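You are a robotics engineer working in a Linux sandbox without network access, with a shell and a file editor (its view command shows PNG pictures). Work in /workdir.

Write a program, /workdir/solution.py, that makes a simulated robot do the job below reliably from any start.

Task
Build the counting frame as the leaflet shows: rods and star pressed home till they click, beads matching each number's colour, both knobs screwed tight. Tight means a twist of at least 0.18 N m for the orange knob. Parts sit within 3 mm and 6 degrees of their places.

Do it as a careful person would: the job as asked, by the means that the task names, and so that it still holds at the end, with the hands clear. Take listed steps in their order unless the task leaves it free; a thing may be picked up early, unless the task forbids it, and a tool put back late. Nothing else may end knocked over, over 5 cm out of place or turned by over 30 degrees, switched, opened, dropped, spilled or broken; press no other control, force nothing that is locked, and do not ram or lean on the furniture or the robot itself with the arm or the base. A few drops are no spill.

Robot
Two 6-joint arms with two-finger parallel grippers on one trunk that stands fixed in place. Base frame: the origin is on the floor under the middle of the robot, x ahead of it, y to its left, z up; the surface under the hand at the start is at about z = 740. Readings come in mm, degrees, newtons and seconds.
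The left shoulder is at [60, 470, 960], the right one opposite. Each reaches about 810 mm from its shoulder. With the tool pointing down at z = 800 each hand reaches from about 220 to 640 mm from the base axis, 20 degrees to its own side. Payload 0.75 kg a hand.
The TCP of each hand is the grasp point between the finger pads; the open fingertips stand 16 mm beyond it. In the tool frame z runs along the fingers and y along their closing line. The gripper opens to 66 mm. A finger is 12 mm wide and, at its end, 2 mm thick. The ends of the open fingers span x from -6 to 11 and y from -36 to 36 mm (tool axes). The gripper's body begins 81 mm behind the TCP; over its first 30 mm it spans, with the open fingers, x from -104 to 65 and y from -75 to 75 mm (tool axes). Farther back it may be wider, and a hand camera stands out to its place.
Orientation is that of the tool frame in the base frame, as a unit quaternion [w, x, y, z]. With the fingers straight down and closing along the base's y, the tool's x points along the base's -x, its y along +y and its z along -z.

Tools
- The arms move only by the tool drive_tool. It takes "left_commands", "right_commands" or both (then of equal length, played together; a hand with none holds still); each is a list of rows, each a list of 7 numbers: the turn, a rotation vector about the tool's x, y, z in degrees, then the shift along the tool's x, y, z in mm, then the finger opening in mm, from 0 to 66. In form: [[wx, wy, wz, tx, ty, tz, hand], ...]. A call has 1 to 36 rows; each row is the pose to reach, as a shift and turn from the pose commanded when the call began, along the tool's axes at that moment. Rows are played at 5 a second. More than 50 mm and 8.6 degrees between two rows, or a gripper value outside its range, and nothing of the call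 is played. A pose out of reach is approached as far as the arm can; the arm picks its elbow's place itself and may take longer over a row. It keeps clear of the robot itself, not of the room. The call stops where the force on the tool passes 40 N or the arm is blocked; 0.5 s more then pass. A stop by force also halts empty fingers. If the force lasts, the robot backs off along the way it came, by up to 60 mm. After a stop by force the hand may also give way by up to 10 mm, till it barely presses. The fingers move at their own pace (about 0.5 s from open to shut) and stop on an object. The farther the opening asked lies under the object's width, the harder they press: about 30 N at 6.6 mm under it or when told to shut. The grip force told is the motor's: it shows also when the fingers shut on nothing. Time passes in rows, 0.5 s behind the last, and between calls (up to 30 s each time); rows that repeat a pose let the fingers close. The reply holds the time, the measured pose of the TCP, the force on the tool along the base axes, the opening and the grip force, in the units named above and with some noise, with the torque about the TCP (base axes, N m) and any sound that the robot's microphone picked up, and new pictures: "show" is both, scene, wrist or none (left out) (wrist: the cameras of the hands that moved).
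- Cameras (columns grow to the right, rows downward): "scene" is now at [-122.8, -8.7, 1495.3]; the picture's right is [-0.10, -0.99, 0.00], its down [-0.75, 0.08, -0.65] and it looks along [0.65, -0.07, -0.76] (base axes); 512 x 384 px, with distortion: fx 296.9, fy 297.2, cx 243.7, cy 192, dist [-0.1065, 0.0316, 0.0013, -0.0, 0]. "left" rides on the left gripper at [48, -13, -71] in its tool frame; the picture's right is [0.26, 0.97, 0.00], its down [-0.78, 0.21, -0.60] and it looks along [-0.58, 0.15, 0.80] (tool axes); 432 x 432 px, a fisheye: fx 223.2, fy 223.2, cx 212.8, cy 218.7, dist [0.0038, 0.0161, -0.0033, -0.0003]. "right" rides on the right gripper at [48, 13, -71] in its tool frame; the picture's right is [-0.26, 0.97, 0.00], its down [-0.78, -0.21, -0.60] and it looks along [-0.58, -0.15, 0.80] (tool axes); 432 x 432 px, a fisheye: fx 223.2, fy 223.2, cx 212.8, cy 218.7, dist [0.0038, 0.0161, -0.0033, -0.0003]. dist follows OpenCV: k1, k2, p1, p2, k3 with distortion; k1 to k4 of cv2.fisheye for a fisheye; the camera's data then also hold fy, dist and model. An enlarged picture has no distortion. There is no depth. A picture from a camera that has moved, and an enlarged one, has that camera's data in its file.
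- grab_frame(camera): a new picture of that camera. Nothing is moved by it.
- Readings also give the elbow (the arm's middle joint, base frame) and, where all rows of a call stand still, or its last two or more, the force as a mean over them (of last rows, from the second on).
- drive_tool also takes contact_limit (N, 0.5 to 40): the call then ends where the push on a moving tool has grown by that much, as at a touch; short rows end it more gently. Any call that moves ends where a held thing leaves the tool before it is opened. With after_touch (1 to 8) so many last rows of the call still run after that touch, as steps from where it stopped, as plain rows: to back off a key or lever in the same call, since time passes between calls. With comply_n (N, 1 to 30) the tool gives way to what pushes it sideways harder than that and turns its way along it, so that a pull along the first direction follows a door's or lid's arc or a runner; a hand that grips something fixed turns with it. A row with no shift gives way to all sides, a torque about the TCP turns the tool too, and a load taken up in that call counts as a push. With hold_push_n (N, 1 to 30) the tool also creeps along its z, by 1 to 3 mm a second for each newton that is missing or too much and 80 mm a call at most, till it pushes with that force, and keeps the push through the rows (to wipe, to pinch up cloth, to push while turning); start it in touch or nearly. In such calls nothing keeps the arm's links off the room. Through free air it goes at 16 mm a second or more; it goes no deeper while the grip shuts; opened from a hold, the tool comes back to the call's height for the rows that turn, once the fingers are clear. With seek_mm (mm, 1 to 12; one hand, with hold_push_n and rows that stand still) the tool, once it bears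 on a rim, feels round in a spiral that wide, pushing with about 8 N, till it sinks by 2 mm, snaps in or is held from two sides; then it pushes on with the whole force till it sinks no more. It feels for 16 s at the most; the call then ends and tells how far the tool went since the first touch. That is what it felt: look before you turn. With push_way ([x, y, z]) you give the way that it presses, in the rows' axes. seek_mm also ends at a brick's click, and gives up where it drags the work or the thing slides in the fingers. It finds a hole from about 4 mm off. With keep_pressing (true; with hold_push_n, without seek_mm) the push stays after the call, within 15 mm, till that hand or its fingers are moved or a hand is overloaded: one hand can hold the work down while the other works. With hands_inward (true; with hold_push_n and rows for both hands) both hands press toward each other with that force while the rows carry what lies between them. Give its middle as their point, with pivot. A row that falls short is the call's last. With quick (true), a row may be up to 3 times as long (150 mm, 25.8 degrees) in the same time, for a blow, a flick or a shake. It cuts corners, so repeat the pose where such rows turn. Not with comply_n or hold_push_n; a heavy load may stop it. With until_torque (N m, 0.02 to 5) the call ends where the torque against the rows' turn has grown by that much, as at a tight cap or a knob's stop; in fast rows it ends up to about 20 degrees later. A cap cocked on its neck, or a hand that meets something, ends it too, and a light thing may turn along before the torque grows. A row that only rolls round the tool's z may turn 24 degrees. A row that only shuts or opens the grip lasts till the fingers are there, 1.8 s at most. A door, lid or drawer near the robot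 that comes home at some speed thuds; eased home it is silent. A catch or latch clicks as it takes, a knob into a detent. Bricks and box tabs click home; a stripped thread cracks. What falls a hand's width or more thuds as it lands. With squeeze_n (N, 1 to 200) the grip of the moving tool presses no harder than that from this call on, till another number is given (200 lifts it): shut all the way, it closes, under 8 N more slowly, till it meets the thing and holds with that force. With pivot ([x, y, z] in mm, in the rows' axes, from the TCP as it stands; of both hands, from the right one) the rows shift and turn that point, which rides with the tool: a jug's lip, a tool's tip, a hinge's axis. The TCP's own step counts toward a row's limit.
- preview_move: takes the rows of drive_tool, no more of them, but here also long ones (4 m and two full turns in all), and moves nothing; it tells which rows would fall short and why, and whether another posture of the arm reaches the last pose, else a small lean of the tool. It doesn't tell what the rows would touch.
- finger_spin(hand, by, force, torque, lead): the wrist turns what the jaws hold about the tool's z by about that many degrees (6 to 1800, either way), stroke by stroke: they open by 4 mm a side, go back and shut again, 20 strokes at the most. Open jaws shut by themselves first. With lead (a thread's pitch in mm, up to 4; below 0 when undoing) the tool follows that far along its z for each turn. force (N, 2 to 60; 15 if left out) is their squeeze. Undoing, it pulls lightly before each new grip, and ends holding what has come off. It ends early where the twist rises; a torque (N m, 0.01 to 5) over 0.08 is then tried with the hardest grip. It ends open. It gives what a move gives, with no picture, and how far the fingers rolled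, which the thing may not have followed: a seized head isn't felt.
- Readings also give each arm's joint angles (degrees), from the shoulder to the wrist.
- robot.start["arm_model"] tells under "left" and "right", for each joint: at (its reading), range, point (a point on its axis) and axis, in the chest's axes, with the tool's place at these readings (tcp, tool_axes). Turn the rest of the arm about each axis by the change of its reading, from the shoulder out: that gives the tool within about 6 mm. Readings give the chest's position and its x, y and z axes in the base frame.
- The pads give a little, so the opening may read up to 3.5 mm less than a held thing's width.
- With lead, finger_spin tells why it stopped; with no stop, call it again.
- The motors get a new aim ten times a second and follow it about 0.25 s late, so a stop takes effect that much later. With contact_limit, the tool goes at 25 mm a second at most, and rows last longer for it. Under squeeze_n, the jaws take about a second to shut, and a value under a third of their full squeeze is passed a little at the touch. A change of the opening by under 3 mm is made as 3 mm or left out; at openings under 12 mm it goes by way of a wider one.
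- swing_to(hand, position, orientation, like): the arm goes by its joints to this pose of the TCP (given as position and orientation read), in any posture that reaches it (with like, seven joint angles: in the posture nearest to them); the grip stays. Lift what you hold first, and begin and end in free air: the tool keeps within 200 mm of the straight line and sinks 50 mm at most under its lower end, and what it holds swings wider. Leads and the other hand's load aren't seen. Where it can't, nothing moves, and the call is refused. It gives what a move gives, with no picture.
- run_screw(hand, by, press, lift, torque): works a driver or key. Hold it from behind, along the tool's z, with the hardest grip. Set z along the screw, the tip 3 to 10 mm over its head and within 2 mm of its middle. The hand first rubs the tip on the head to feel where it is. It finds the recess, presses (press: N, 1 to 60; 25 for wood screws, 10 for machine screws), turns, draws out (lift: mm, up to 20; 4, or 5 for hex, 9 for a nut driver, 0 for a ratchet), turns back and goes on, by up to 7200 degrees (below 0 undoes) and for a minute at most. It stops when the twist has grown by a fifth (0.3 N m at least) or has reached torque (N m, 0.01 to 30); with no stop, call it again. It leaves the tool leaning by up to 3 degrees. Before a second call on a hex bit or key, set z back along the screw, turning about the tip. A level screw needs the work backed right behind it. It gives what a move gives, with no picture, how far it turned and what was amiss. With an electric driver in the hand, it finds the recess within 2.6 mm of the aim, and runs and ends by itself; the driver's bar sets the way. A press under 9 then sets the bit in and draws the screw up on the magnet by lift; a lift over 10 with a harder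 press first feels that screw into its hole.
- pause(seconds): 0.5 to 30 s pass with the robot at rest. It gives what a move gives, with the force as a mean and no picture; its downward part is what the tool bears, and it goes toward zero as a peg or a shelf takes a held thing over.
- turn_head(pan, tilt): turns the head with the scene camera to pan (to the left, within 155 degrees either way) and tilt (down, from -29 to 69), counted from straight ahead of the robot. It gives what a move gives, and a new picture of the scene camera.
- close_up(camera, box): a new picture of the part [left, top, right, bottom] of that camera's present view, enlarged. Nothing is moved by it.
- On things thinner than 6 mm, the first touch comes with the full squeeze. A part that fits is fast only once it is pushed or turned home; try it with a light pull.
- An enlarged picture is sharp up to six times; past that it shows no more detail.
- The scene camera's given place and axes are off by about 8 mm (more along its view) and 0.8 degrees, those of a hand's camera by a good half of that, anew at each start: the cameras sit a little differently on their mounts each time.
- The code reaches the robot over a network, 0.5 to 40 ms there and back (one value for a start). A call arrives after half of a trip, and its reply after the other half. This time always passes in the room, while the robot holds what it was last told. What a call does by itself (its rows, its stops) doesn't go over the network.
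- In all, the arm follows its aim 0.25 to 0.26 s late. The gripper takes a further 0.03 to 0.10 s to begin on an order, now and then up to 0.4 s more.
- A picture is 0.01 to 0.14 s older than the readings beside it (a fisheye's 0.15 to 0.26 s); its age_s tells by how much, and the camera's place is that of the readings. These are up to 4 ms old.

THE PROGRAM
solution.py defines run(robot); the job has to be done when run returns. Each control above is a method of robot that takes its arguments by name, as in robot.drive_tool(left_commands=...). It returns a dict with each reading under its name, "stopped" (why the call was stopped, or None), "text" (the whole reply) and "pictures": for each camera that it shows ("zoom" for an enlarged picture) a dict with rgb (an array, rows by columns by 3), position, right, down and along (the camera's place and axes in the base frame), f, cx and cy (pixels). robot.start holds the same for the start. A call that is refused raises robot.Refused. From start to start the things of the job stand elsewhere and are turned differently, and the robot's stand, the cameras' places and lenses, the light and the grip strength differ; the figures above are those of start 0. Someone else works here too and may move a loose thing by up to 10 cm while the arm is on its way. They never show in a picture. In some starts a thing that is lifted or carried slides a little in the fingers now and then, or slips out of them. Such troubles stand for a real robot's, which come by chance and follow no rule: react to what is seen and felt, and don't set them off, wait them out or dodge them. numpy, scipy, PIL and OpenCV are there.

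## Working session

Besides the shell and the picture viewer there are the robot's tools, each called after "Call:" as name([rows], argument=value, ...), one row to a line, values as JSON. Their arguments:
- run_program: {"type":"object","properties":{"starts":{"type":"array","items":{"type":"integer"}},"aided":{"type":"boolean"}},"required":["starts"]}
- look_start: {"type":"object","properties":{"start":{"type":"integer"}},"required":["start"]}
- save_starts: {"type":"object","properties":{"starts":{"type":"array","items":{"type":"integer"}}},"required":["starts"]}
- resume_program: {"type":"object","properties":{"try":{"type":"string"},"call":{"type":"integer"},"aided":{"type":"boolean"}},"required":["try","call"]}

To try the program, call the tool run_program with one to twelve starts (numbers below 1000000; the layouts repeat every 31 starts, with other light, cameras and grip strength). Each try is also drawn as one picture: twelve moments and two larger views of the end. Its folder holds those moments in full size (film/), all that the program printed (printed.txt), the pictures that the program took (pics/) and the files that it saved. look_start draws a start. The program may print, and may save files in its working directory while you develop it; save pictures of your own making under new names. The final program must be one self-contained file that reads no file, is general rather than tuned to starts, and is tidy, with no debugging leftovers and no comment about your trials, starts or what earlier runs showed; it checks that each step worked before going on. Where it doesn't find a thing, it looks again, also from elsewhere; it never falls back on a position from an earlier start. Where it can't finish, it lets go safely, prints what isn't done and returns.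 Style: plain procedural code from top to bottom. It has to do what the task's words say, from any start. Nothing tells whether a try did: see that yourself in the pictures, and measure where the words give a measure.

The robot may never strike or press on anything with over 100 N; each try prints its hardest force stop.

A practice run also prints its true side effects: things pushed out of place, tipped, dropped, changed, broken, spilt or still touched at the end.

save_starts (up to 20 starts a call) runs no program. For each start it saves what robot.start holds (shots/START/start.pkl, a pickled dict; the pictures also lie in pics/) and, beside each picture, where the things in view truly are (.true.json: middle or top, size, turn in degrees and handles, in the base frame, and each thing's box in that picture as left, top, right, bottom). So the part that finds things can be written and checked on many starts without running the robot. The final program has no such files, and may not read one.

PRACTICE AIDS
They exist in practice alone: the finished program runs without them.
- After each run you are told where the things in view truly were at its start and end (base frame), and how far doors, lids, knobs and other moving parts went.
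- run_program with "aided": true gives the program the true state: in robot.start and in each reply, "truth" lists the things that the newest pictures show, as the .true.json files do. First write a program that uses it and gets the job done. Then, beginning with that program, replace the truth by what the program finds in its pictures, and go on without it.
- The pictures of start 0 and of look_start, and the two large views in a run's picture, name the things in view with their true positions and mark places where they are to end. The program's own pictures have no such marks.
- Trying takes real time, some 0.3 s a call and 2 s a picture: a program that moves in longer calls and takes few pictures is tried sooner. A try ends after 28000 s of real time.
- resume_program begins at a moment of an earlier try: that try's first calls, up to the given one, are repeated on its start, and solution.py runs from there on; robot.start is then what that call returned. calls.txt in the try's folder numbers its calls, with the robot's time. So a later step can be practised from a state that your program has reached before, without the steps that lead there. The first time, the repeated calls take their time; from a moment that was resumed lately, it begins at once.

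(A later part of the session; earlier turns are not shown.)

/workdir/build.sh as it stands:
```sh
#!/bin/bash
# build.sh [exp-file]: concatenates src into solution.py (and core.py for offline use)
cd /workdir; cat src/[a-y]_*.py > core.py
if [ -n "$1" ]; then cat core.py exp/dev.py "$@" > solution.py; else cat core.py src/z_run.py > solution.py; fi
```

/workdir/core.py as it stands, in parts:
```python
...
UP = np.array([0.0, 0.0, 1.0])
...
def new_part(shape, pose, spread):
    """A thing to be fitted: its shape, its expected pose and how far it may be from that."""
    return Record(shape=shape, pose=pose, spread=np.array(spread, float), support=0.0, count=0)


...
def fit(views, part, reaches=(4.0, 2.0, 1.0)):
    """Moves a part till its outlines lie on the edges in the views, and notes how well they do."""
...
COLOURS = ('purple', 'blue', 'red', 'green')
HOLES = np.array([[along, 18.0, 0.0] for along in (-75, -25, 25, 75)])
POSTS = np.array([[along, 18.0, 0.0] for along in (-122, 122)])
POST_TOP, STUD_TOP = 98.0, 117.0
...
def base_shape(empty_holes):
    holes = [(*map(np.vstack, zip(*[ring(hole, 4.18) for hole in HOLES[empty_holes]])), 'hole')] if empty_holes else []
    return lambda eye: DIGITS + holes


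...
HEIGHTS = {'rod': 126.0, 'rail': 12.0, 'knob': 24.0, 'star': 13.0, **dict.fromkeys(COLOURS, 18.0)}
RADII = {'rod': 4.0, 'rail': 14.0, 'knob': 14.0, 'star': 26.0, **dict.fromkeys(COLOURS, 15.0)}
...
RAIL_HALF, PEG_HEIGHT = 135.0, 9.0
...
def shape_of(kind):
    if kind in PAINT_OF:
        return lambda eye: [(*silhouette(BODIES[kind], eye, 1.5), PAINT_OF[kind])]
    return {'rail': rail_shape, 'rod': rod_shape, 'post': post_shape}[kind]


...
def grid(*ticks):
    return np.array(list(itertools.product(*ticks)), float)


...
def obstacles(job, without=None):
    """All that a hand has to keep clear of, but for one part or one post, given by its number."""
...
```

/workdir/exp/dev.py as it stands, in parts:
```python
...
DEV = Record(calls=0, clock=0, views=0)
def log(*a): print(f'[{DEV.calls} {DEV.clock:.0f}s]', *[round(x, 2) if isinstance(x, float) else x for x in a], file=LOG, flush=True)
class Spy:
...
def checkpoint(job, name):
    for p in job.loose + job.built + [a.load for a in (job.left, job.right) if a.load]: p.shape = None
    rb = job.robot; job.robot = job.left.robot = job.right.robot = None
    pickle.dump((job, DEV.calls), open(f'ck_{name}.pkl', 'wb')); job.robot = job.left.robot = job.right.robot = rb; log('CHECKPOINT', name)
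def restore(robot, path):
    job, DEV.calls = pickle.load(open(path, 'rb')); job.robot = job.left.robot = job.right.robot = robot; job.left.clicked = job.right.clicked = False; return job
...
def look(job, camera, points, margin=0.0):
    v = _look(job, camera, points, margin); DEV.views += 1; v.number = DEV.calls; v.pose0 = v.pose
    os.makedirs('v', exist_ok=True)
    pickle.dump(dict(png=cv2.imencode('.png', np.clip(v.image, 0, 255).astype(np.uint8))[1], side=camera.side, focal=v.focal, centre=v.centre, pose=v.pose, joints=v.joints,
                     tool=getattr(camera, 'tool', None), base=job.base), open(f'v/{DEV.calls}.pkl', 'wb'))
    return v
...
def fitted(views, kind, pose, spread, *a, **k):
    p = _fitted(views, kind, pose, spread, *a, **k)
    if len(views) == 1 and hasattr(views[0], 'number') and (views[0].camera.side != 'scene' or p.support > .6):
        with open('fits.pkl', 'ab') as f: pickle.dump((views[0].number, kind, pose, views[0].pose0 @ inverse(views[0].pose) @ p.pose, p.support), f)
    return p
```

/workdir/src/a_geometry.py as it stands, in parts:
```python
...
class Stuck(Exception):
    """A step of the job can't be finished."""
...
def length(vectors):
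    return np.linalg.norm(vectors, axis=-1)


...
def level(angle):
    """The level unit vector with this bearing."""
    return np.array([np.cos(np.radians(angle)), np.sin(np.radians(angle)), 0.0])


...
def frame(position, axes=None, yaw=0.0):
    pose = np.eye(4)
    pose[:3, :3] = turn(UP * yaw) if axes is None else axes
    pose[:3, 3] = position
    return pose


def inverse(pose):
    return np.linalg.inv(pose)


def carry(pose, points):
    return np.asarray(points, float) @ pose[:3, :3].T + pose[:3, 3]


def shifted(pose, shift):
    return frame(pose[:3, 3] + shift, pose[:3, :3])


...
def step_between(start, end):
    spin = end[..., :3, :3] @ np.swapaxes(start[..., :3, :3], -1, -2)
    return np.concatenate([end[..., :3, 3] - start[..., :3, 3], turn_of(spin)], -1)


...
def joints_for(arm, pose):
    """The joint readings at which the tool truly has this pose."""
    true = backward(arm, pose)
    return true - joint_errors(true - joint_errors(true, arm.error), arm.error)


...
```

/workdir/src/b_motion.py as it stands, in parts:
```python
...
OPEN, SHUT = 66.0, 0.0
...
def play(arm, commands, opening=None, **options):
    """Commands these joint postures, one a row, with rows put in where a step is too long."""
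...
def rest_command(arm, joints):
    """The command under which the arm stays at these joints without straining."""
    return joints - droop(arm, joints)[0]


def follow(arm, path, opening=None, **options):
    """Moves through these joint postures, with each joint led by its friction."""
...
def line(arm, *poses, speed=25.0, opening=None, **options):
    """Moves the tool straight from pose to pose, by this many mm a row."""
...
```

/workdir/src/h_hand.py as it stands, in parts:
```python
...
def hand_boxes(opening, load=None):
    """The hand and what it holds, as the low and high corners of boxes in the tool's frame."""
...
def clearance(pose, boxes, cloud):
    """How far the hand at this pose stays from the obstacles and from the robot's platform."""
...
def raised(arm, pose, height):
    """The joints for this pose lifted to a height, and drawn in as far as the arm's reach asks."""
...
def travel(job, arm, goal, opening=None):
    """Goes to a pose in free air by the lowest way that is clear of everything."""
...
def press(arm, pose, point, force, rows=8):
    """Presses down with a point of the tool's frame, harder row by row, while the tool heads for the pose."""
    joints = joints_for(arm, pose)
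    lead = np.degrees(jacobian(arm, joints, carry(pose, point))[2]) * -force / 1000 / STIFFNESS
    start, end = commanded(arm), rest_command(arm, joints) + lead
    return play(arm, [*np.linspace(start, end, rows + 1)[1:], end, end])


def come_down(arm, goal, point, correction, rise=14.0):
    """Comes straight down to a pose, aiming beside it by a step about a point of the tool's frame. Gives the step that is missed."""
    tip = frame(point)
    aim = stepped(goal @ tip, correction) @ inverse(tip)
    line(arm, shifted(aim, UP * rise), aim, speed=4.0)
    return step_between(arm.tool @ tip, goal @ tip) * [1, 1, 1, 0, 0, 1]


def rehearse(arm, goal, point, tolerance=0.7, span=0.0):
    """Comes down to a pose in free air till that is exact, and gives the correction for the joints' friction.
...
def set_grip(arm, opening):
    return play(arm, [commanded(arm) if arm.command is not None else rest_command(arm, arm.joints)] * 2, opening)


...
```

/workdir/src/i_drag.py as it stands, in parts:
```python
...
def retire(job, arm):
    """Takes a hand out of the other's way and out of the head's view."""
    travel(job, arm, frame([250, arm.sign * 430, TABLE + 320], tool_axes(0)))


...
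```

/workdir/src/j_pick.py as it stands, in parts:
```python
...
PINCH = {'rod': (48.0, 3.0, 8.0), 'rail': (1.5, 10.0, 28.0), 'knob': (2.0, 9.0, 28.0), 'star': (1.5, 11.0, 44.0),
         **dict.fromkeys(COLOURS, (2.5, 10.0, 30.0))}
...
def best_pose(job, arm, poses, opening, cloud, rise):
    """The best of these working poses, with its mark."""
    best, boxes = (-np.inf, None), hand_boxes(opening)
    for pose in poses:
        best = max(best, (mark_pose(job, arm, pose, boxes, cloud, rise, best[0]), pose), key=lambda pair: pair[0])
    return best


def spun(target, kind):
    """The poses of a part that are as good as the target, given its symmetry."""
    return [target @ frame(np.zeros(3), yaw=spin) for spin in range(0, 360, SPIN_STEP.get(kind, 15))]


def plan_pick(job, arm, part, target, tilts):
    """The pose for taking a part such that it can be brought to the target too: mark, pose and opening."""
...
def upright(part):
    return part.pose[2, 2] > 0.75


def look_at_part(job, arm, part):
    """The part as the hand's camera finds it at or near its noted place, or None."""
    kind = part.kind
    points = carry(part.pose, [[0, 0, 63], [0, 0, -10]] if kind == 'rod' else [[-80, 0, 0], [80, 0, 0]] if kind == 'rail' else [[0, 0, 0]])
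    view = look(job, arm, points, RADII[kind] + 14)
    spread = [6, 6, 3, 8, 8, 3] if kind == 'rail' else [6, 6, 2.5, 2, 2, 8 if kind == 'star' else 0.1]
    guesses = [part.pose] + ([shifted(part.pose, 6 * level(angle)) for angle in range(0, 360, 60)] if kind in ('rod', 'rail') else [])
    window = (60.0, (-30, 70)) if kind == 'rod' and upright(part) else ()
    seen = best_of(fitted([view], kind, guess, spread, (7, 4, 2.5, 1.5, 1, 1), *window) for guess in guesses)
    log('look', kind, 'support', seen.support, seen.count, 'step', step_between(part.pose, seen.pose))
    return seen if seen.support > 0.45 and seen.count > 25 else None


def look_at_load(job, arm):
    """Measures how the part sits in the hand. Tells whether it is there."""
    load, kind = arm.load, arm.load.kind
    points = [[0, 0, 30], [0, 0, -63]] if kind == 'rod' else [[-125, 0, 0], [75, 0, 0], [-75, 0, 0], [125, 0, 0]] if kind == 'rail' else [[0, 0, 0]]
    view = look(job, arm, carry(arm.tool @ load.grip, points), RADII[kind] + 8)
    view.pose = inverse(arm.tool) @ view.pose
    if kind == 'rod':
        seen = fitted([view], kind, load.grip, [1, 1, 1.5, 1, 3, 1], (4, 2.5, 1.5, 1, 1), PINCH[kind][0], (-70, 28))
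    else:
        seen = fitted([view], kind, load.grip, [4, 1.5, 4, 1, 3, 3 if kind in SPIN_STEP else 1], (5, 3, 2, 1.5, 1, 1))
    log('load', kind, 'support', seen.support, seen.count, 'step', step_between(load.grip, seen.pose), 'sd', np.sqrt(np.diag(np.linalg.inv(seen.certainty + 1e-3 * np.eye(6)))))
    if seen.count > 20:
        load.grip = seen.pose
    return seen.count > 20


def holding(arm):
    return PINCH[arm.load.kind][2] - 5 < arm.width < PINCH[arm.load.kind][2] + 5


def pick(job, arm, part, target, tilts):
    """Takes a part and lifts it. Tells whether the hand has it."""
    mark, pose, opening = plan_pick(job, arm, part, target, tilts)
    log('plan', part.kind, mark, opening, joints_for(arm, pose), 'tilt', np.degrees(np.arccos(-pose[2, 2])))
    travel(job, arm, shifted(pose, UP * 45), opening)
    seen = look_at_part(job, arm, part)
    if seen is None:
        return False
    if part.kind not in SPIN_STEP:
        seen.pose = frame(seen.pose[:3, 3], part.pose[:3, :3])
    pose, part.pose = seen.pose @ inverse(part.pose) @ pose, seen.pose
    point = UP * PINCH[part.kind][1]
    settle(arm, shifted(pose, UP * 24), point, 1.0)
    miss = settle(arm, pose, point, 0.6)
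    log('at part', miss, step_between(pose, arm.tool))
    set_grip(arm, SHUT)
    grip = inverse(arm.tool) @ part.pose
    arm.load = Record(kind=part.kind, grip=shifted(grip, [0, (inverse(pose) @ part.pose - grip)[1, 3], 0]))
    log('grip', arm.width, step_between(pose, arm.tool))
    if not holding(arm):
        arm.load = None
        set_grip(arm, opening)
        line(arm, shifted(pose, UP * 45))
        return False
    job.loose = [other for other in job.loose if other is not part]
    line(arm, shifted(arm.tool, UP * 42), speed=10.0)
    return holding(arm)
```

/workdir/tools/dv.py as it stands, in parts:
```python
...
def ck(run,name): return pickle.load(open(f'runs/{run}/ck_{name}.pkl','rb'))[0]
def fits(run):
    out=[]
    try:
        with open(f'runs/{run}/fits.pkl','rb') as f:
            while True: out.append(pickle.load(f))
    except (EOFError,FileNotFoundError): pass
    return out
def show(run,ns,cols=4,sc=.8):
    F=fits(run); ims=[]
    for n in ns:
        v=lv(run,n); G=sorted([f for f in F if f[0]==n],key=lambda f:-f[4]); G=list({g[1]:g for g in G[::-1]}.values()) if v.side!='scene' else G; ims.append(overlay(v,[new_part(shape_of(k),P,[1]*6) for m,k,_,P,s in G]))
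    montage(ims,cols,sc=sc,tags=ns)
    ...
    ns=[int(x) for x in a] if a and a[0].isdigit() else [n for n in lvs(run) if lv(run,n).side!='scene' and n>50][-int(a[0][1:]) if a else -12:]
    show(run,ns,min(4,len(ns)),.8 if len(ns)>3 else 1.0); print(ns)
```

View /workdir/view/a.png

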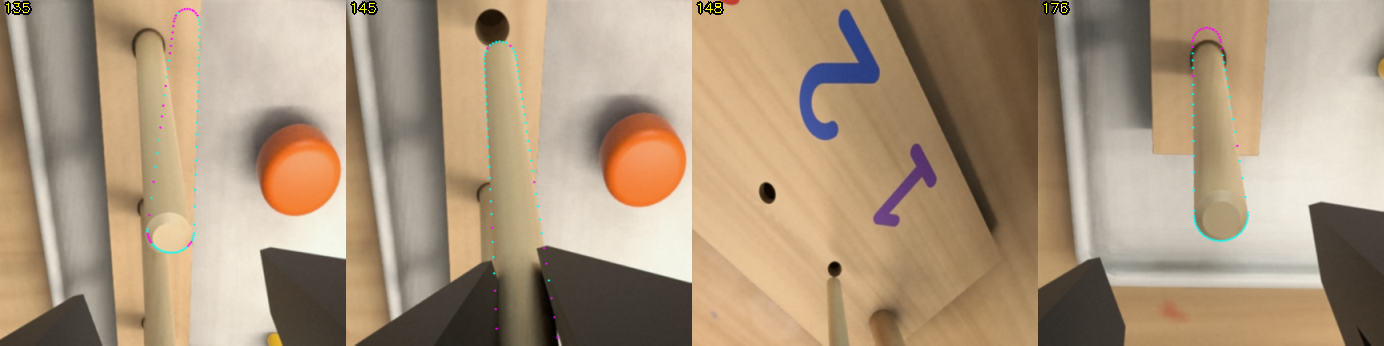

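```bash
cd /workdir; python3 - <<'EOF'
s=open('src/j_pick.py').read()
a=s.index('def look_at_part('); b=s.index('def look_at_load(')
s=s[:a]+'''def look_at_part(job, arm, part):
    """The part as the hand's camera finds it at or near its noted place, or None."""
    kind, standing = part.kind, part.kind == 'rod' and upright(part)
    points = carry(part.pose, [[0, 0, 63], [0, 0, -10]] if kind == 'rod' else [[-80, 0, 0], [80, 0, 0]] if kind == 'rail' else [[0, 0, 0]])
    view = look(job, arm, points, RADII[kind] + 14)
    spread = [6, 6, 3, 8, 8, 3] if kind == 'rail' else [6, 6, 2.5, 0.7, 0.7, 0.1 if upright(part) and kind != 'star' else 8]
    guesses = [part.pose] + ([shifted(part.pose, 6 * level(angle)) for angle in range(0, 360, 60)] if kind in ('rod', 'rail') else [])
    fits = [fitted([view], kind, guess, spread, (7, 4, 2.5, 1.5, 1, 1), *((60.0, (-25, 70)) if standing else ())) for guess in guesses]
    seen = max(fits, key=lambda fit: fit.support - 0.04 * standing * length(step_between(part.pose, fit.pose)[3:]))
    log('look', kind, 'support', seen.support, seen.count, 'step', step_between(part.pose, seen.pose))
    return seen if seen.support > 0.45 and seen.count > 25 else None


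'''+s[b:]
a=s.index('def pick(')
s=s[:a]+'''def pick(job, arm, part, pose, opening):
    """Takes a part at this pose of the tool and lifts it. Tells whether the hand has it."""
    travel(job, arm, shifted(pose, UP * 45), opening)
    seen = look_at_part(job, arm, part)
    if seen is None:
        return False
    pose, part.pose = seen.pose @ inverse(part.pose) @ pose, seen.pose
    point = UP * PINCH[part.kind][1]
    correction = rehearse(arm, shifted(pose, UP * 28), point, 1.2)
    miss = come_down(arm, pose, point, correction, 24.0)
    if abs(miss[2]) > 1.5:
        miss = come_down(arm, pose, point, correction + np.clip(miss, -3, 3), 10.0)
    log('at part', miss)
    set_grip(arm, SHUT)
    grip = inverse(arm.tool) @ part.pose
    arm.load = Record(kind=part.kind, grip=shifted(grip, [0, (inverse(pose) @ part.pose - grip)[1, 3], 0]))
    log('grip', arm.width, step_between(pose, arm.tool))
    if not holding(arm):
        let_go(arm, opening)
        return False
    job.loose = [other for other in job.loose if other is not part]
    line(arm, shifted(arm.tool, UP * 42), speed=10.0)
    return holding(arm)


def let_go(arm, opening, rise=45.0):
    """Opens the fingers with the arm at ease, and lifts the hand off."""
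    play(arm, [rest_command(arm, arm.joints)])
    set_grip(arm, opening)
    arm.load = None
    follow(arm, [raised(arm, arm.tool, arm.tool[2, 3] + height) for height in np.linspace(0, rise, 6)[1:]])
'''
open('src/j_pick.py','w').write(s)
EOF
cat > src/k_place.py <<'EOF'


# ---------------------------------------------------------------- fitting a held part onto the frame

ROD_TOP, RAIL_TOP = 108.0, 110.0
# The height over the base's top at which a part's lower end first meets what it goes on or into.
MOUTH = {'rod': 0.0, 'rail': STUD_TOP, 'knob': STUD_TOP, 'star': RAIL_TOP + PEG_HEIGHT, **dict.fromkeys(COLOURS, ROD_TOP)}
SEARCH = [np.zeros(3)] * 2 + [1.2 * level(angle) for angle in range(0, 360, 90)] + [2.2 * level(angle) for angle in range(0, 360, 45)]


def first_touch(kind, seat):
    """The pose over its seat, in the base's frame, at which a part begins to go on."""
    return shifted(seat, UP * (MOUTH[kind] + HEIGHTS[kind] / 2 - seat[2, 3]))


def has(job, kind):
    return any(part.kind == kind for part in job.built)


def frame_shape(job):
    """The digits and holes of the base with the studs and rods that stand free on it."""
    columns = [('post', post + UP * STUD_TOP, -7 if has(job, 'rail') else -50) for post in POSTS]
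    columns += [('rod', part.pose[:3, 3], 30) for part in job.built if part.kind == 'rod' and not has(job, 'rail')]

    def shape(eye):
        return base_shape(job.empty_holes)(eye) + [(points[points[:, 2] > least] + place, tangents[points[:, 2] > least], edge)
                                                    for kind, place, least in columns for points, tangents, edge in shape_of(kind)(eye - place)]
    return shape


def look_at_frame(job, arm, touch):
    """The base's pose as the hand's camera finds it round a part's place, or None."""
    along = np.clip(touch[0, 3], -45, 45)
    view = look(job, arm, carry(job.base, np.vstack([grid([along - 50, along + 50], [-50, 22], [0]), touch[:3, 3]])), 8)
    base = fit([view], new_part(frame_shape(job), job.base, [3, 3, 2, 0.2, 0.2, 1.5]), (5, 3, 2, 1, 1))
    log('frame', base.support, base.count, step_between(job.base, base.pose), 'at touch', carry(base.pose, touch[:3, 3]) - carry(job.base, touch[:3, 3]))
    DEV.frame(view, base)
    return base.pose if base.count > 60 and base.support > 0.3 else None


def hover(job, arm, touch):
    """Brings the held part over its place and measures both. Gives the tool's pose at first touch, or None."""
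    load = arm.load
    poses = [pose @ inverse(load.grip) for pose in spun(job.base @ touch, load.kind)]
    mark, pose = best_pose(job, arm, poses, arm.width + 8, obstacles(job), 35)
    log('hover', mark, joints_for(arm, pose))
    touch = inverse(job.base) @ pose @ load.grip
    travel(job, arm, shifted(pose, UP * 35))
    if not holding(arm) or not look_at_load(job, arm):
        return None
    base = look_at_frame(job, arm, touch)
    return None if base is None else base @ touch @ inverse(load.grip)


def lower_end(load):
    return carry(load.grip, -UP * HEIGHTS[load.kind] / 2)


def mate(arm, pose, depth, enough):
    """Lowers the held part from its first touch by a depth, trying a little to each side till it goes on far enough.
    Gives the correction with which it did, or None."""
    point, span = lower_end(arm.load), POSTS[1, 0] * (arm.load.kind == 'rail')
    correction = rehearse(arm, shifted(pose, UP * 5), point, 0.7, span)
    for offset in SEARCH:
        miss = come_down(arm, shifted(pose, offset - UP * depth), point, correction, depth + 10)
        log('   mate', offset, miss, 'depth', depth + miss[2], arm.force, arm.width)
        if not holding(arm):
            break
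        if depth + miss[2] > enough:
            return correction + np.r_[offset, 0, 0, 0]
        correction += 0.3 * np.clip(miss, -2, 2) * [1, 1, 0, 0, 0, 1]
    line(arm, shifted(pose, UP * 20), speed=6.0)
    return None


def press_home(arm, pose, point, forces):
    """Presses with each of these forces till there is a click, or till the hand slips past its pose."""
    for force in forces:
        if arm.clicked or (carry(pose, point) - carry(arm.tool, point))[2] > 3:
            break
        press(arm, pose, point, force, 4)
        log('   press', force, carry(pose, point) - carry(arm.tool, point), arm.force, arm.clicked)


def finish_rod(job, arm, pose, seat):
    arm.clicked, point = False, lower_end(arm.load)
    if mate(arm, pose, 9.0, 4.0) is None:
        return False
    line(arm, shifted(arm.tool, -UP * 7), speed=3.0)
    press_home(arm, shifted(pose, -UP * 18), point, (6, 11, 16, 21))
    let_go(arm, 24.0)
    return True


def finish_bead(job, arm, pose, seat):
    point = lower_end(arm.load)
    correction = mate(arm, pose, 10.0, 5.0)
    if correction is None:
        return False
    cloud, boxes = obstacles(job), hand_boxes(40.0)
    depth = max([depth for depth in range(20, 50, 5) if clearance(shifted(pose, -UP * depth), boxes, cloud) > 5
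                 and depth < ROD_TOP - seat[2, 3] + 6], default=20)
    line(arm, shifted(pose, correction[:3] - UP * depth), speed=5.0)
    log('bead depth', depth, carry(pose, point) - carry(arm.tool, point), arm.force)
    let_go(arm, 40.0, depth + 25.0)
    return True


FINISH = {'rod': finish_rod, **dict.fromkeys(COLOURS, finish_bead)}


def install(job, kind, seat):
    touch = first_touch(kind, seat)
    part = min((part for part in job.loose if part.kind == kind), key=lambda part: part.pose[0, 3])
    arm = job.left if part.pose[1, 3] > 0 else job.right
    other = job.right if arm is job.left else job.left
    if other.tool[1, 3] * other.sign < 380:
        retire(job, other)
    mark, pose, opening = plan_pick(job, arm, part, job.base @ touch, (0,) if kind == 'knob' else (0, 10, 20, 30, 40))
    log('PLAN', kind, mark, opening, joints_for(arm, pose), 'tilt', np.degrees(np.arccos(-pose[2, 2])))
    if not pick(job, arm, part, pose, opening):
        raise Stuck('pick')
    pose = hover(job, arm, touch)
    if pose is None or not FINISH[kind](job, arm, pose, seat):
        raise Stuck('place')
    job.built.append(Record(kind=kind, pose=seat))
    look(job, arm, carry(job.base @ seat, [0, 0, 0]), 35)
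EOF
cat >> exp/dev.py <<'EOF'
def _frame(view, base):
    with open('frames.pkl', 'ab') as f:
        pickle.dump((view.number, base.pose, base.shape(carry(inverse(base.pose), view.pose[:3, 3]))), f)
DEV.frame = _frame
EOF
python3 - <<'EOF'
s=open('/workdir/tools/dv.py').read()
s=s.replace("def fits(run):","def fits(run,name='fits'):").replace("runs/{run}/fits.pkl","runs/{run}/{name}.pkl")
s=s.replace("for m,k,_,P,s in G]))","for m,k,_,P,s in G]+[new_part(lambda e,S=S:S,P,[1]*6) for m,P,S in fits(run,'frames') if m==n]))")
s=s.replace("show(run,ns,min(4,len(ns)),.8 if len(ns)>3 else 1.0)","show(run,ns,min(4 if len(ns)<13 else 6,len(ns)),1.0 if len(ns)<4 else .7 if len(ns)<13 else .5)")
open('/workdir/tools/dv.py','w').write(s)
EOF
cat > exp/e11.py <<'EOF'
def run(robot):
    robot = Spy(robot); job = restore(robot, '/workdir/runs/020_start0/ck_A2.pkl')
    try:
        for number, hole in enumerate(HOLES):
            install(job, 'rod', frame(hole + UP * 45)); job.empty_holes.remove(number); log('clicked', job.right.clicked)
        checkpoint(job, 'rods')
        for number, (hole, colour) in enumerate(zip(HOLES, COLOURS)):
            for layer in range(number + 1):
                install(job, colour, frame(hole + UP * (9 + 18 * layer)))
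        retire(job, job.left)
        checkpoint(job, 'beads')
    except Exception: log(traceback.format_exc())
EOF
./build.sh exp/e11.py
```

```text
(no output)
```

Call:
resume_program(try="020_start0", call=133)

```text
start 0: the program ran to its end; ended at 620 s after 223 calls; force stops 0; side effects: count bead red is still touched; picture: runs/027_start0/film.png
truly, at the start (base frame, mm): counting frame base middle [506.0, 61.0, 813.0], turned -25.0 degrees; purple bead middle [570.0, 311.0, 754.0], turned -87.0 degrees; blue bead middle [434.0, 369.0, 754.0], turned -87.0 degrees; blue bead middle [634.0, 348.0, 754.0], turned -87.0 degrees; red bead middle [502.0, 340.0, 754.0], turned -87.0 degrees; red bead middle [638.0, 282.0, 754.0], turned -87.0 degrees; red bead middle [498.0, 406.0, 754.0], turned -87.0 degrees; green bead middle [438.0, 304.0, 754.0], turned -87.0 degrees; green bead middle [630.0, 414.0, 754.0], turned -87.0 degrees; green bead middle [506.0, 275.0, 754.0], turned -87.0 degrees; green bead middle [566.0, 377.0, 754.0], turned -87.0 degrees; top rail middle [524.0, -163.0, 761.0], turned -17.0 degrees; bead rod middle [476.0, -383.0, 812.0], turned -90.0 degrees; bead rod middle [526.0, -383.0, 812.0], turned -90.0 degrees; bead rod middle [576.0, -383.0, 812.0], turned -90.0 degrees; bead rod middle [626.0, -384.0, 812.0], turned -90.0 degrees
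truly, at the end (base frame, mm): counting frame base middle [284.0, 4.0, 813.0], turned -90.0 degrees; purple bead middle [302.0, 79.0, 779.0], turned -133.0 degrees; blue bead middle [302.0, 29.0, 779.0], turned -132.0 degrees; blue bead middle [302.0, 29.0, 797.0], turned -132.0 degrees; red bead middle [303.0, -23.0, 797.0], turned -148.0 degrees; red bead middle [300.0, -16.0, 907.0], turned -136.0 degrees; red bead middle [302.0, -23.0, 779.0], turned -117.0 degrees; green bead middle [438.0, 304.0, 754.0], turned -87.0 degrees; green bead middle [630.0, 414.0, 754.0], turned -87.0 degrees; green bead middle [506.0, 275.0, 754.0], turned -87.0 degrees; green bead middle [566.0, 377.0, 754.0], turned -87.0 degrees; top rail middle [524.0, -163.0, 761.0], turned -17.0 degrees; bead rod middle [302.0, 79.0, 815.0], turned -30.0 degrees; bead rod middle [302.0, 29.0, 815.0], turned -44.0 degrees; bead rod middle [304.0, -24.0, 816.0], turned -80.0 degrees; bead rod middle [302.0, -71.0, 815.0], turned -45.0 degrees
```

```bash
cd /workdir; cut -c1-170 runs/027_start0/log.txt | head -100
```

```text
[133 0s] PLAN rod 5.45 26.0 [ 11.41  15.33 109.5    1.92  43.08  -3.85] tilt 9.96
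[135 187s] look rod support 0.81 48 step [-0.99 -2.33  0.01 -0.83 -0.13 -0.  ]
[136 189s]    rehearse [-0.36  1.53 -1.26  0.   -0.   -0.12]
[137 192s]    rehearse [-0.69  0.05 -0.34 -0.    0.    0.22]
[138 194s] at part [ 1.    0.78 -0.04  0.   -0.    0.12]
[139 196s] grip 6.8 [-0.58 -0.27  0.21 -0.05 -0.06 -0.22]
[140 198s] hover 2.92 [66.55 47.65 48.94  1.54 71.34 -7.29]
[142 203s] load rod support 0.96 54 step [-1.19  0.36  0.98 -0.08 -0.71  0.03] sd [ 3.45  0.55  6.31  4.24  2.18 25.38]
[143 203s] frame 1.0 158 [ 0.08  0.61 -4.66  0.03 -0.03  0.07] at touch [-0.05  0.6  -4.61]
[144 206s]    rehearse [-0.54  2.33 -1.12  0.    0.    0.2 ]
[145 208s]    rehearse [-0.71 -0.04 -0.11  0.    0.   -0.14]
[146 211s]    rehearse [ 0.1   0.4   2.98  0.   -0.    0.02]
[147 214s]    rehearse [-0.62 -1.19 -3.21 -0.    0.    0.03]
[148 216s]    rehearse [0.15 0.44 2.08 0.   0.   0.13]
[149 218s]    mate [0. 0. 0.] [ 0.14 -0.91 -4.02 -0.   -0.   -0.15] depth 4.98 [-3.2 -5.9 -1.4] 6.8
[151 221s]    press 6 [-0.37 -2.75 -6.76] [ 3.4  7.9 11.8] False
[152 223s]    press 11 [ 0.03 -2.31 -6.67] [ 2.7  4.5 14.9] False
[153 225s]   * drive_tool heard: snap
[153 225s]    press 16 [ 0.64 -0.46 -3.69] [ 1.9  4.  18.1] True
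[157 229s] clicked True
[157 229s] PLAN rod 5.91 26.0 [10.35 28.82 86.56  1.05 62.75 -4.19] tilt 0.91
[159 234s] look rod support 0.96 54 step [-0.15 -1.65 -0.63 -0.81 -0.05  0.  ]
[160 236s]    rehearse [-0.84  1.22 -1.17  0.    0.   -0.16]
[161 239s]    rehearse [1.16 0.43 0.13 0.   0.   0.31]
[162 241s]    rehearse [ 0.05 -0.17  0.03 -0.    0.   -0.05]
[163 244s] at part [ 0.59  0.03  0.09 -0.    0.   -0.06]
[164 245s] grip 6.8 [-0.39  0.16  0.11  0.11 -0.05  0.06]
[165 247s] hover 2.96 [64.94 44.49 54.25  0.19 79.03  6.12]
[167 251s] load rod support 0.96 44 step [-1.12  0.2   0.25 -0.05 -0.86 -0.02] sd [ 2.24  0.6   6.78  0.53  1.67 24.91]
[168 251s] frame 1.0 213 [-1.14 -0.38  0.12 -0.03 -0.01  0.11] at touch [-1.2  -0.31  0.11]
[169 254s]    rehearse [-1.2   1.07 -1.21 -0.    0.    0.06]
[170 256s]    rehearse [-0.53  0.39  2.37  0.    0.    0.06]
[171 259s]    mate [0. 0. 0.] [ 0.19  0.31 -2.41 -0.    0.    0.05] depth 6.59 [-1.7 -5.7 -0.8] 6.8
[173 262s]    press 6 [ 0.21  1.35 -2.24] [-1.5 -4.3  1.4] False
[174 264s]    press 11 [ 0.02  0.74 -1.92] [1.  1.  9.1] False
[175 266s]   * drive_tool heard: snap
[175 266s]    press 16 [-0.19  0.44 -0.81] [ 1.5  2.  14.3] True
[179 269s] clicked True
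[179 269s] PLAN rod 5.94 26.0 [ 9.73 37.24 71.67 -0.28 67.82 -4.27] tilt 1.16
[181 274s] look rod support 0.89 47 step [-1.22  0.03  0.4   0.13  0.23 -0.  ]
[182 276s]    rehearse [-0.67 -0.09 -0.72 -0.    0.   -0.04]
[183 279s] at part [ 1.17  0.4  -0.47 -0.   -0.   -0.16]
[184 280s] grip 6.8 [-0.37 -0.7   0.64  0.09 -0.13  0.04]
[185 282s] hover 2.97 [62.55 33.99 73.1   0.15 70.57  3.75]
[187 286s] load rod support 0.96 46 step [ 0.2   0.4   0.41 -0.26  0.68 -0.01] sd [ 2.43  0.62  6.56  0.57  1.77 25.77]
[188 286s] frame 0.98 243 [-0.27  0.45  0.27  0.07  0.    0.04] at touch [-0.25  0.39  0.24]
[189 289s]    rehearse [-0.23  2.05 -1.12  0.   -0.    0.21]
[190 292s]    rehearse [-0.67  0.56  1.68  0.    0.   -0.2 ]
[191 294s]    rehearse [-0.99 -1.15 -0.9  -0.    0.   -0.04]
[192 297s]    rehearse [ 1.1  -0.44  0.08  0.   -0.    0.06]
[193 299s]    rehearse [ 0.9  -0.35 -1.61 -0.    0.   -0.04]
[194 301s]    mate [0. 0. 0.] [ 0.25 -1.11  0.19 -0.    0.   -0.05] depth 9.19 [1.4 2.6 0. ] 6.8
[196 305s]    press 6 [-0.04 -1.   -1.41] [0. 0. 5.] False
[197 306s]    press 11 [-0.13 -0.89 -1.21] [ 0.4 -0.3  9. ] False
[198 308s]    press 16 [-0.02 -0.58 -1.02] [-0.1  1.3 14.7] False
[199 310s]    press 21 [ 0.68 -0.38 -0.73] [ 1.2  1.7 17.6] False
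[203 313s] clicked False
[203 313s] PLAN rod 5.94 26.0 [ 8.5  50.49 47.05  0.87 80.64 -5.73] tilt 0.82
[205 318s] look rod support 1.0 53 step [ 0.26 -1.47 -0.71 -0.87 -0.07  0.  ]
[206 320s]    rehearse [-0.39  1.93 -0.51  0.    0.   -0.01]
[207 323s]    rehearse [ 0.3   0.13  0.77  0.   -0.   -0.13]
[208 325s] at part [-0.2  -0.16  0.06 -0.   -0.   -0.14]
[209 326s] grip 6.8 [ 0.1   0.25 -0.26  0.07  0.06  0.14]
[210 329s] hover 2.99 [59.65 26.04 86.94  0.19 64.86  0.74]
[212 332s] load rod support 0.93 43 step [-0.48  0.2   0.17 -0.13 -0.3  -0.01] sd [ 2.21  0.58  6.66  0.45  1.62 24.95]
[213 332s] frame 1.0 213 [-0.48  0.12  0.05  0.01 -0.04  0.03] at touch [-0.48  0.12  0.05]
[214 335s]    rehearse [-0.95  1.46 -0.69  0.    0.    0.04]
[215 338s]    rehearse [-0.19 -1.04  0.22 -0.    0.    0.04]
[216 340s]    rehearse [ 1.01  0.58 -0.51  0.   -0.    0.04]
[217 343s]    rehearse [-0.08 -0.64 -0.38 -0.    0.    0.04]
[218 345s]    mate [0. 0. 0.] [ 0.17 -0.1   0.   -0.    0.   -0.12] depth 9.0 [-0.1 -0.1 -1. ] 6.8
[220 348s]    press 6 [ 0.22 -0.09 -2.59] [-0.7 -1.5  0.6] False
[221 350s]    press 11 [ 0.52  0.83 -0.61] [-0.3 -0.3  7.1] False
[222 352s]   * drive_tool heard: snap
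[222 352s]    press 16 [0.6  0.54 0.59] [ 0.7  0.2 10.7] True
[226 355s] clicked True
[226 355s] CHECKPOINT rods
[227 360s] PLAN purple 5.9 48.0 [-17.53  50.43  67.29   1.07  62.51  -6.22] tilt 0.23
[229 365s] look purple support 0.97 65 step [-0.85 -1.41 -0.25  0.   -0.15  0.  ]
[230 367s]    rehearse [ 0.11 -1.72 -0.53 -0.    0.   -0.16]
[231 370s]    rehearse [ 0.86  0.07  1.27 -0.   -0.    0.07]
[232 372s] at part [-0.82  0.59 -1.47 -0.    0.    0.01]
[233 374s] grip 28.2 [ 0.88 -0.69  1.57  0.02 -0.21 -0.01]
[234 376s] hover 2.96 [-58.8   24.68  85.94   1.32  69.2   -2.11]
[236 379s] load purple support 0.78 53 step [ 0.27 -0.35 -1.37  0.21  0.5   0.04] sd [0.15 0.08 0.21 1.59 2.88 5.14]
[237 379s] frame 0.87 203 [-0.01 -0.19 -0.12  0.06 -0.03 -0.08] at touch [ 0.04 -0.34 -0.03]
[238 382s]    rehearse [ 0.4  -0.7  -0.62 -0.   -0.   -0.21]
[239 384s]    rehearse [ 0.2  -0.62 -0.11 -0.    0.    0.04]
[240 387s]    mate [0. 0. 0.] [ 0.61 -0.07  0.27  0.   -0.   -0.01] depth 10.27 [ 0.1  1.  -0.3] 28.2
[241 389s] bead depth 45 [-0.04  0.74 44.84] [ 1.2 -2.1 -0.1]
[245 393s] PLAN blue 5.92 48.0 [-14.75  29.15 110.44  -0.09  41.65  -2.51] tilt 1.49
[247 397s] look blue support 0.96 64 step [-1.37 -1.6   1.27  0.46 -0.07 -0.  ]
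[248 399s]    rehearse [-0.91 -0.85 -0.86 -0.    0.   -0.04]
[249 401s]    rehearse [ 1.31 -0.47  0.54 -0.    0.   -0.17]
[250 404s]    rehearse [ 1.02  0.34 -0.36 -0.    0.    0.19]
[251 407s] at part [-1.27  1.24 -0.53  0.    0.   -0.11]
[252 408s] grip 28.5 [ 1.42 -1.21  0.53 -0.17 -0.28  0.11]
[253 410s] hover 2.94 [-61.71  33.12  71.88   1.16  74.72  -5.09]
[255 414s] load blue support 0.69 47 step [ 0.47 -0.32 -0.72  0.07 -0.22  0.03] sd [0.18 0.08 0.22 1.86 3.22 5.3 ]
[256 414s] frame 0.9 255 [ 0.01 -0.17 -0.1  -0.1  -0.16 -0.07] at touch [-0.29  0.01 -0.09]
```

```bash
cd /workdir; grep -v rehearse runs/027_start0/log.txt | cut -c1-150 | tail -n +72 | grep -v "at part\|look \| grip \|hover"; python3 tools/dv.py 027_start0 143 202 236 237 244 255 256 $(python3 -c "
import os;print(*sorted(int(f[:-4]) for f in os.listdir('runs/027_start0/v'))[-5:])")
```

```text
[267 435s] PLAN blue 5.5 48.0 [-12.44  52.9   62.9    1.45  53.22  -1.26] tilt 11.07
[276 454s] load blue support 0.76 51 step [-0.08 -0.36 -0.6   0.22  1.52 -0.08] sd [0.18 0.08 0.32 1.75 1.3  5.18]
[277 454s] frame 0.97 299 [-0.05 -0.04 -0.25 -0.03 -0.22 -0.04] at touch [-0.48  0.   -0.19]
[280 462s]    mate [0. 0. 0.] [ 0.12  0.16 -0.51  0.   -0.    0.05] depth 9.49 [ 0.9 -2.1  0.8] 28.2
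[281 464s] bead depth 45 [ 0.19  0.22 44.64] [-0.5  0.9  1.3]
[285 468s] PLAN red 5.69 48.0 [-8.17 36.27 95.95  0.31 49.05 33.7 ] tilt 1.4
[294 487s] load red support 0.6 41 step [-0.   -0.38 -0.06  0.14 -0.1   0.03] sd [0.24 0.09 0.28 1.92 3.1  5.4 ]
[295 487s] frame 0.87 224 [ 0.24  0.13  0.16 -0.08 -0.21 -0.04] at touch [-0.2   0.28  0.26]
[298 495s]    mate [0. 0. 0.] [ 0.17 -0.59  2.15 -0.    0.   -0.17] depth 12.15 [-3.2  4.4 -2.2] 28.8
[299 498s] bead depth 45 [ 0.71 -0.69 48.84] [ 2.  -3.9  1. ]
[303 501s] PLAN red 5.88 48.0 [-16.46  38.41  91.59   0.79  50.6   -4.94] tilt 0.65
[312 520s] load red support 0.57 39 step [ 0.33 -0.37 -0.31  0.1   0.14  0.05] sd [0.21 0.09 0.29 2.26 3.42 7.  ]
[313 520s] frame 0.87 220 [ 0.28 -0.71  1.04 -0.09 -0.49 -0.05] at touch [-0.75 -0.54  1.23]
[319 535s]    mate [0. 0. 0.] [-0.69  2.03 -6.59  0.    0.   -0.03] depth 3.41 [-1.7  5.   3.7] 28.5
[320 538s]    mate [0. 0. 0.] [-0.42  0.98 -6.58  0.    0.   -0.03] depth 3.42 [-2.   3.7  2.8] 28.5
[321 541s]    mate [1.2 0.  0. ] [-0.2   1.43 -6.69  0.    0.    0.13] depth 3.31 [-0.8  0.8  6.7] 28.5
[322 544s]    mate [0.  1.2 0. ] [-0.57  0.4  -6.59  0.    0.    0.12] depth 3.41 [-0.3  3.   4. ] 28.5
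[323 547s]    mate [-1.2  0.   0. ] [-0.23 -0.81 -1.    0.   -0.    0.11] depth 9.0 [-1.9  5.3 -2.4] 28.5
[324 550s] bead depth 45 [ 1.28 -1.75 47.71] [ 2.6 -5.3  0. ]
[328 553s] PLAN red 4.76 48.0 [-18.98  51.61  67.65   4.02  40.46  -9.47] tilt 20.49
[336 569s] load red support 0.63 42 step [-0.06 -0.36 -1.45  0.    0.65  0.  ] sd [0.3  0.1  0.53 2.55 1.39 6.61]
[337 569s] frame 0.91 234 [-0.52 -0.31 -0.36 -0.13 -0.18 -0.05] at touch [-0.91 -0.06 -0.24]
[342 582s]    mate [0. 0. 0.] [ -1.8    2.95 -10.25   0.     0.     0.14] depth -0.25 [-1.3  1.4 10.3] 28.5
[343 584s]    mate [0. 0. 0.] [ -2.76   1.63 -10.05   0.     0.     0.11] depth -0.05 [-2.   5.5  7.4] 28.5
[344 587s]    mate [1.2 0.  0. ] [ -1.82   0.95 -10.16   0.     0.     0.24] depth -0.16 [-1.3  3.9  8.3] 28.5
[345 590s]    mate [0.  1.2 0. ] [-1.18  0.91 -9.94  0.    0.    0.1 ] depth 0.06 [ 0.6  2.3 11.1] 28.5
[346 593s]    mate [-1.2  0.   0. ] [  0.13   0.6  -10.04   0.     0.    -0.01] depth -0.04 [-1.   4.7  5.5] 28.5
[347 595s]    mate [-0.  -1.2  0. ] [-0.62 -0.42 -9.53  0.    0.   -0.19] depth 0.47 [-0.7  2.8 10. ] 28.5
[348 598s]    mate [2.2 0.  0. ] [ 1.05  0.47 -9.64  0.    0.    0.44] depth 0.36 [-2.8  6.3 10. ] 28.5
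[349 601s]    mate [1.56 1.56 0.  ] [ 0.51  0.71 -9.52  0.    0.   -0.05] depth 0.48 [-3.   4.7  7.1] 28.5
[350 604s]    mate [0.  2.2 0. ] [ 0.29 -1.15 -7.1   0.    0.   -0.36] depth 2.9 [-1.4  3.4  7.6] 28.5
[351 606s]    mate [-1.56  1.56  0.  ] [-0.63 -0.52 -6.93  0.    0.   -0.18] depth 3.07 [-0.1 -0.3  9.6] 28.5
[352 610s]    mate [-2.2  0.   0. ] [-0.31 -0.05 -6.84  0.    0.    0.11] depth 3.16 [-0.7  0.1  7.2] 28.5
[353 612s]    mate [-1.56 -1.56  0.  ] [ 0.15  0.1  -7.24  0.    0.    0.11] depth 2.76 [-1.6  4.2  6.1] 28.5
[354 615s]    mate [-0.  -2.2  0. ] [ 1.02  0.35 -7.33  0.    0.    0.07] depth 2.67 [ 0.7 -0.2  6.1] 28.5
[355 618s]    mate [ 1.56 -1.56  0.  ] [ 0.63  0.25 -6.82  0.    0.    0.18] depth 3.18 [-1.2  2.3  7.6] 28.5
[356 620s] Traceback (most recent call last):
  File "solution.py", line 1516, in run
    install(job, colour, frame(hole + UP * (9 + 18 * layer)))
    ~~~~~~~^^^^^^^^^^^^^^^^^^^^^^^^^^^^^^^^^^^^^^^^^^^^^^^^^^
  File "solution.py", line 1466, in install
    raise Stuck('place')
<run_path>.Stuck: place
Traceback (most recent call last):
  File "/workdir/tools/dv.py", line 59, in <module>
    show(run,ns,min(4 if len(ns)<13 else 6,len(ns)),1.0 if len(ns)<4 else .7 if len(ns)<13 else .5); print(ns)
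    ~~~~^^^^^^^^^^^^^^^^^^^^^^^^^^^^^^^^^^^^^^^^^^^^^^^^^^^^^^^^^^^^^^^^^^^^^^^^^^^^^^^^^^^^^^^^^^^
  File "/workdir/tools/dv.py", line 54, in show
    v=lv(run,n); G=sorted([f for f in F if f[0]==n],key=lambda f:-f[4]); G=list({g[1]:g for g in G[::-1]}.values()) if v.side!='scene' else G; ims.append(overlay(v,[new_part(shape_of(k),P,[1]*6) for m,k,_,P,s in G]+[new_part(lambda e,S=S:S,P,[1]*6) for m,P,S in fits(run,'frames') if m==n]))
  File "/workdir/tools/dv.py", line 39, in lv
    d=pickle.load(open(f'runs/{run}/v/{n}.pkl','rb')); d['image']=cv2.imdecode(d.pop('png'),1).astype(np.float32); return Record(number=n,**d)
                  ~~~~^^^^^^^^^^^^^^^^^^^^^^^^^^^^^^
FileNotFoundError: [Errno 2] No such file or directory: 'runs/027_start0/v/202.pkl'
```

View /workdir/view/a.png

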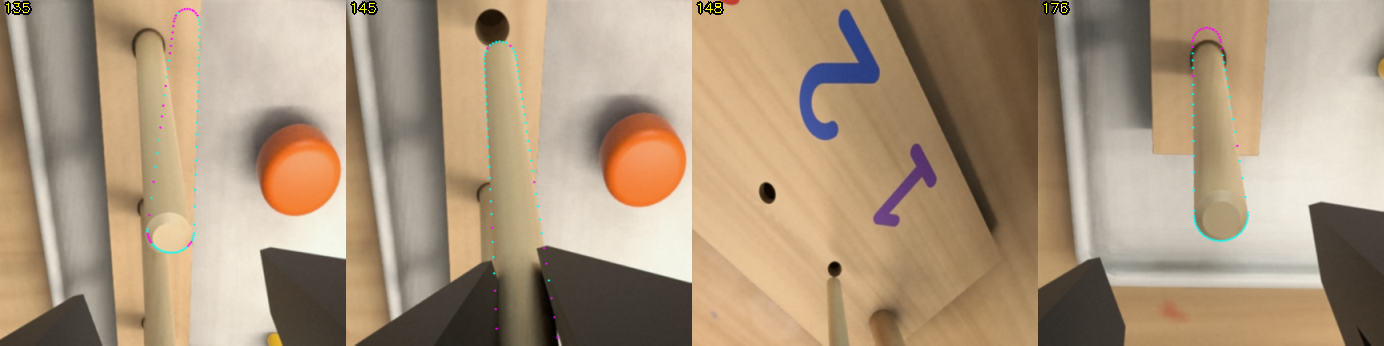

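```bash
cd /workdir; python3 tools/dv.py 027_start0 143 168 203 236 237 245 256 285 313 328 336 337
```

```text
[143, 168, 203, 236, 237, 245, 256, 285, 313, 328, 336, 337]
```

View /workdir/view/a.png

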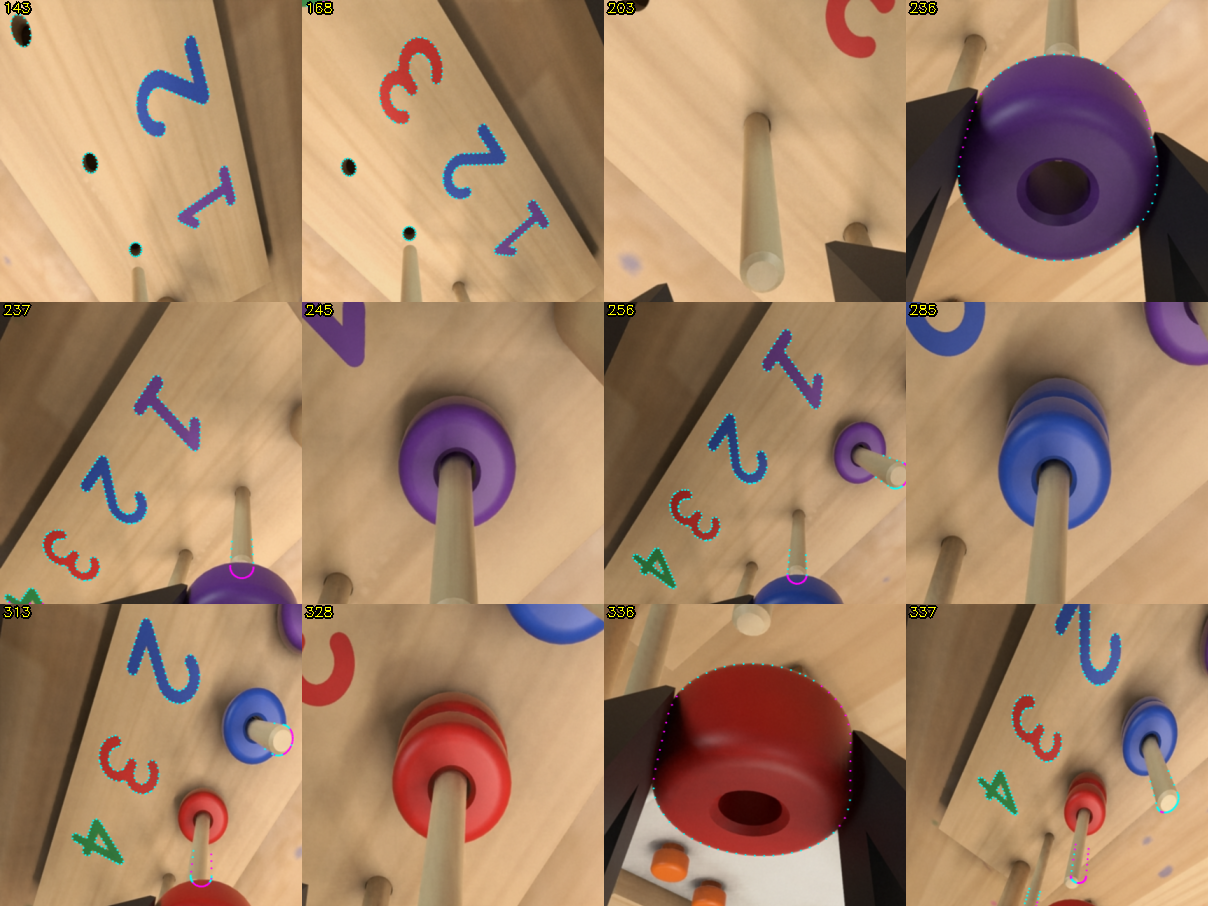

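```bash
cd /workdir; python3 - <<'EOF'
from tools.dv import *
job=ck('020_start0','A2')
for n in (142,143,167,168):
    v=lv('027_start0',n); print(n,v.joints,v.pose[:3,3])
v=lv('027_start0',143)
for sh in (base_shape([0,1,2,3]),):
    b=fit([v],new_part(sh,job.base,[3,3,2,.2,.2,1.5]),(5,3,2,1,1)); print(b.support,b.count,step_between(job.base,b.pose),np.sqrt(np.diag(np.linalg.inv(b.certainty))))
EOF
sed -n 139,146p runs/027_start0/calls.txt | cut -c1-250; ls runs/027_start0/pics | head -8; cat runs/027_start0/pics/$(ls runs/027_start0/pics | grep json | sed -n 3p) | head -c 700
```

```text
142 [66.54 46.33 44.09  1.47 77.16 -7.24] [273.9   26.1  980.11]
143 [66.52 46.28 44.42  1.5  76.88 -7.28] [273.99  25.9  978.91]
167 [64.92 43.09 49.95  0.23 84.64  6.06] [267.61  -6.23 986.11]
168 [64.92 43.1  49.94  0.23 84.65  6.06] [267.61  -6.23 986.11]
1.0 158 [ 0.08  0.61 -4.66  0.03 -0.03  0.07] [0.08 0.07 0.42 0.49 0.67 0.07]
139 195.6 s drive_tool
140 197.7 s drive_tool
141 202.6 s drive_tool
142 202.6 s close_up
143 202.7 s close_up
144 205.7 s drive_tool
145 208.2 s drive_tool
146 210.7 s drive_tool
162_zoom.json
162_zoom.png
164_zoom.json
164_zoom.png
172_zoom.json
172_zoom.png
173_zoom.json
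173_zoom.png
{"position": [264.7, 27.7, 985.2], "right": [-0.8552, 0.5155, 0.0541], "down": [0.3755, 0.5441, 0.7503], "along": [0.3574, 0.6619, -0.6589], "f": 771.0, "cx": 210.9, "cy": 493.1, "age_s": 0.213}
```

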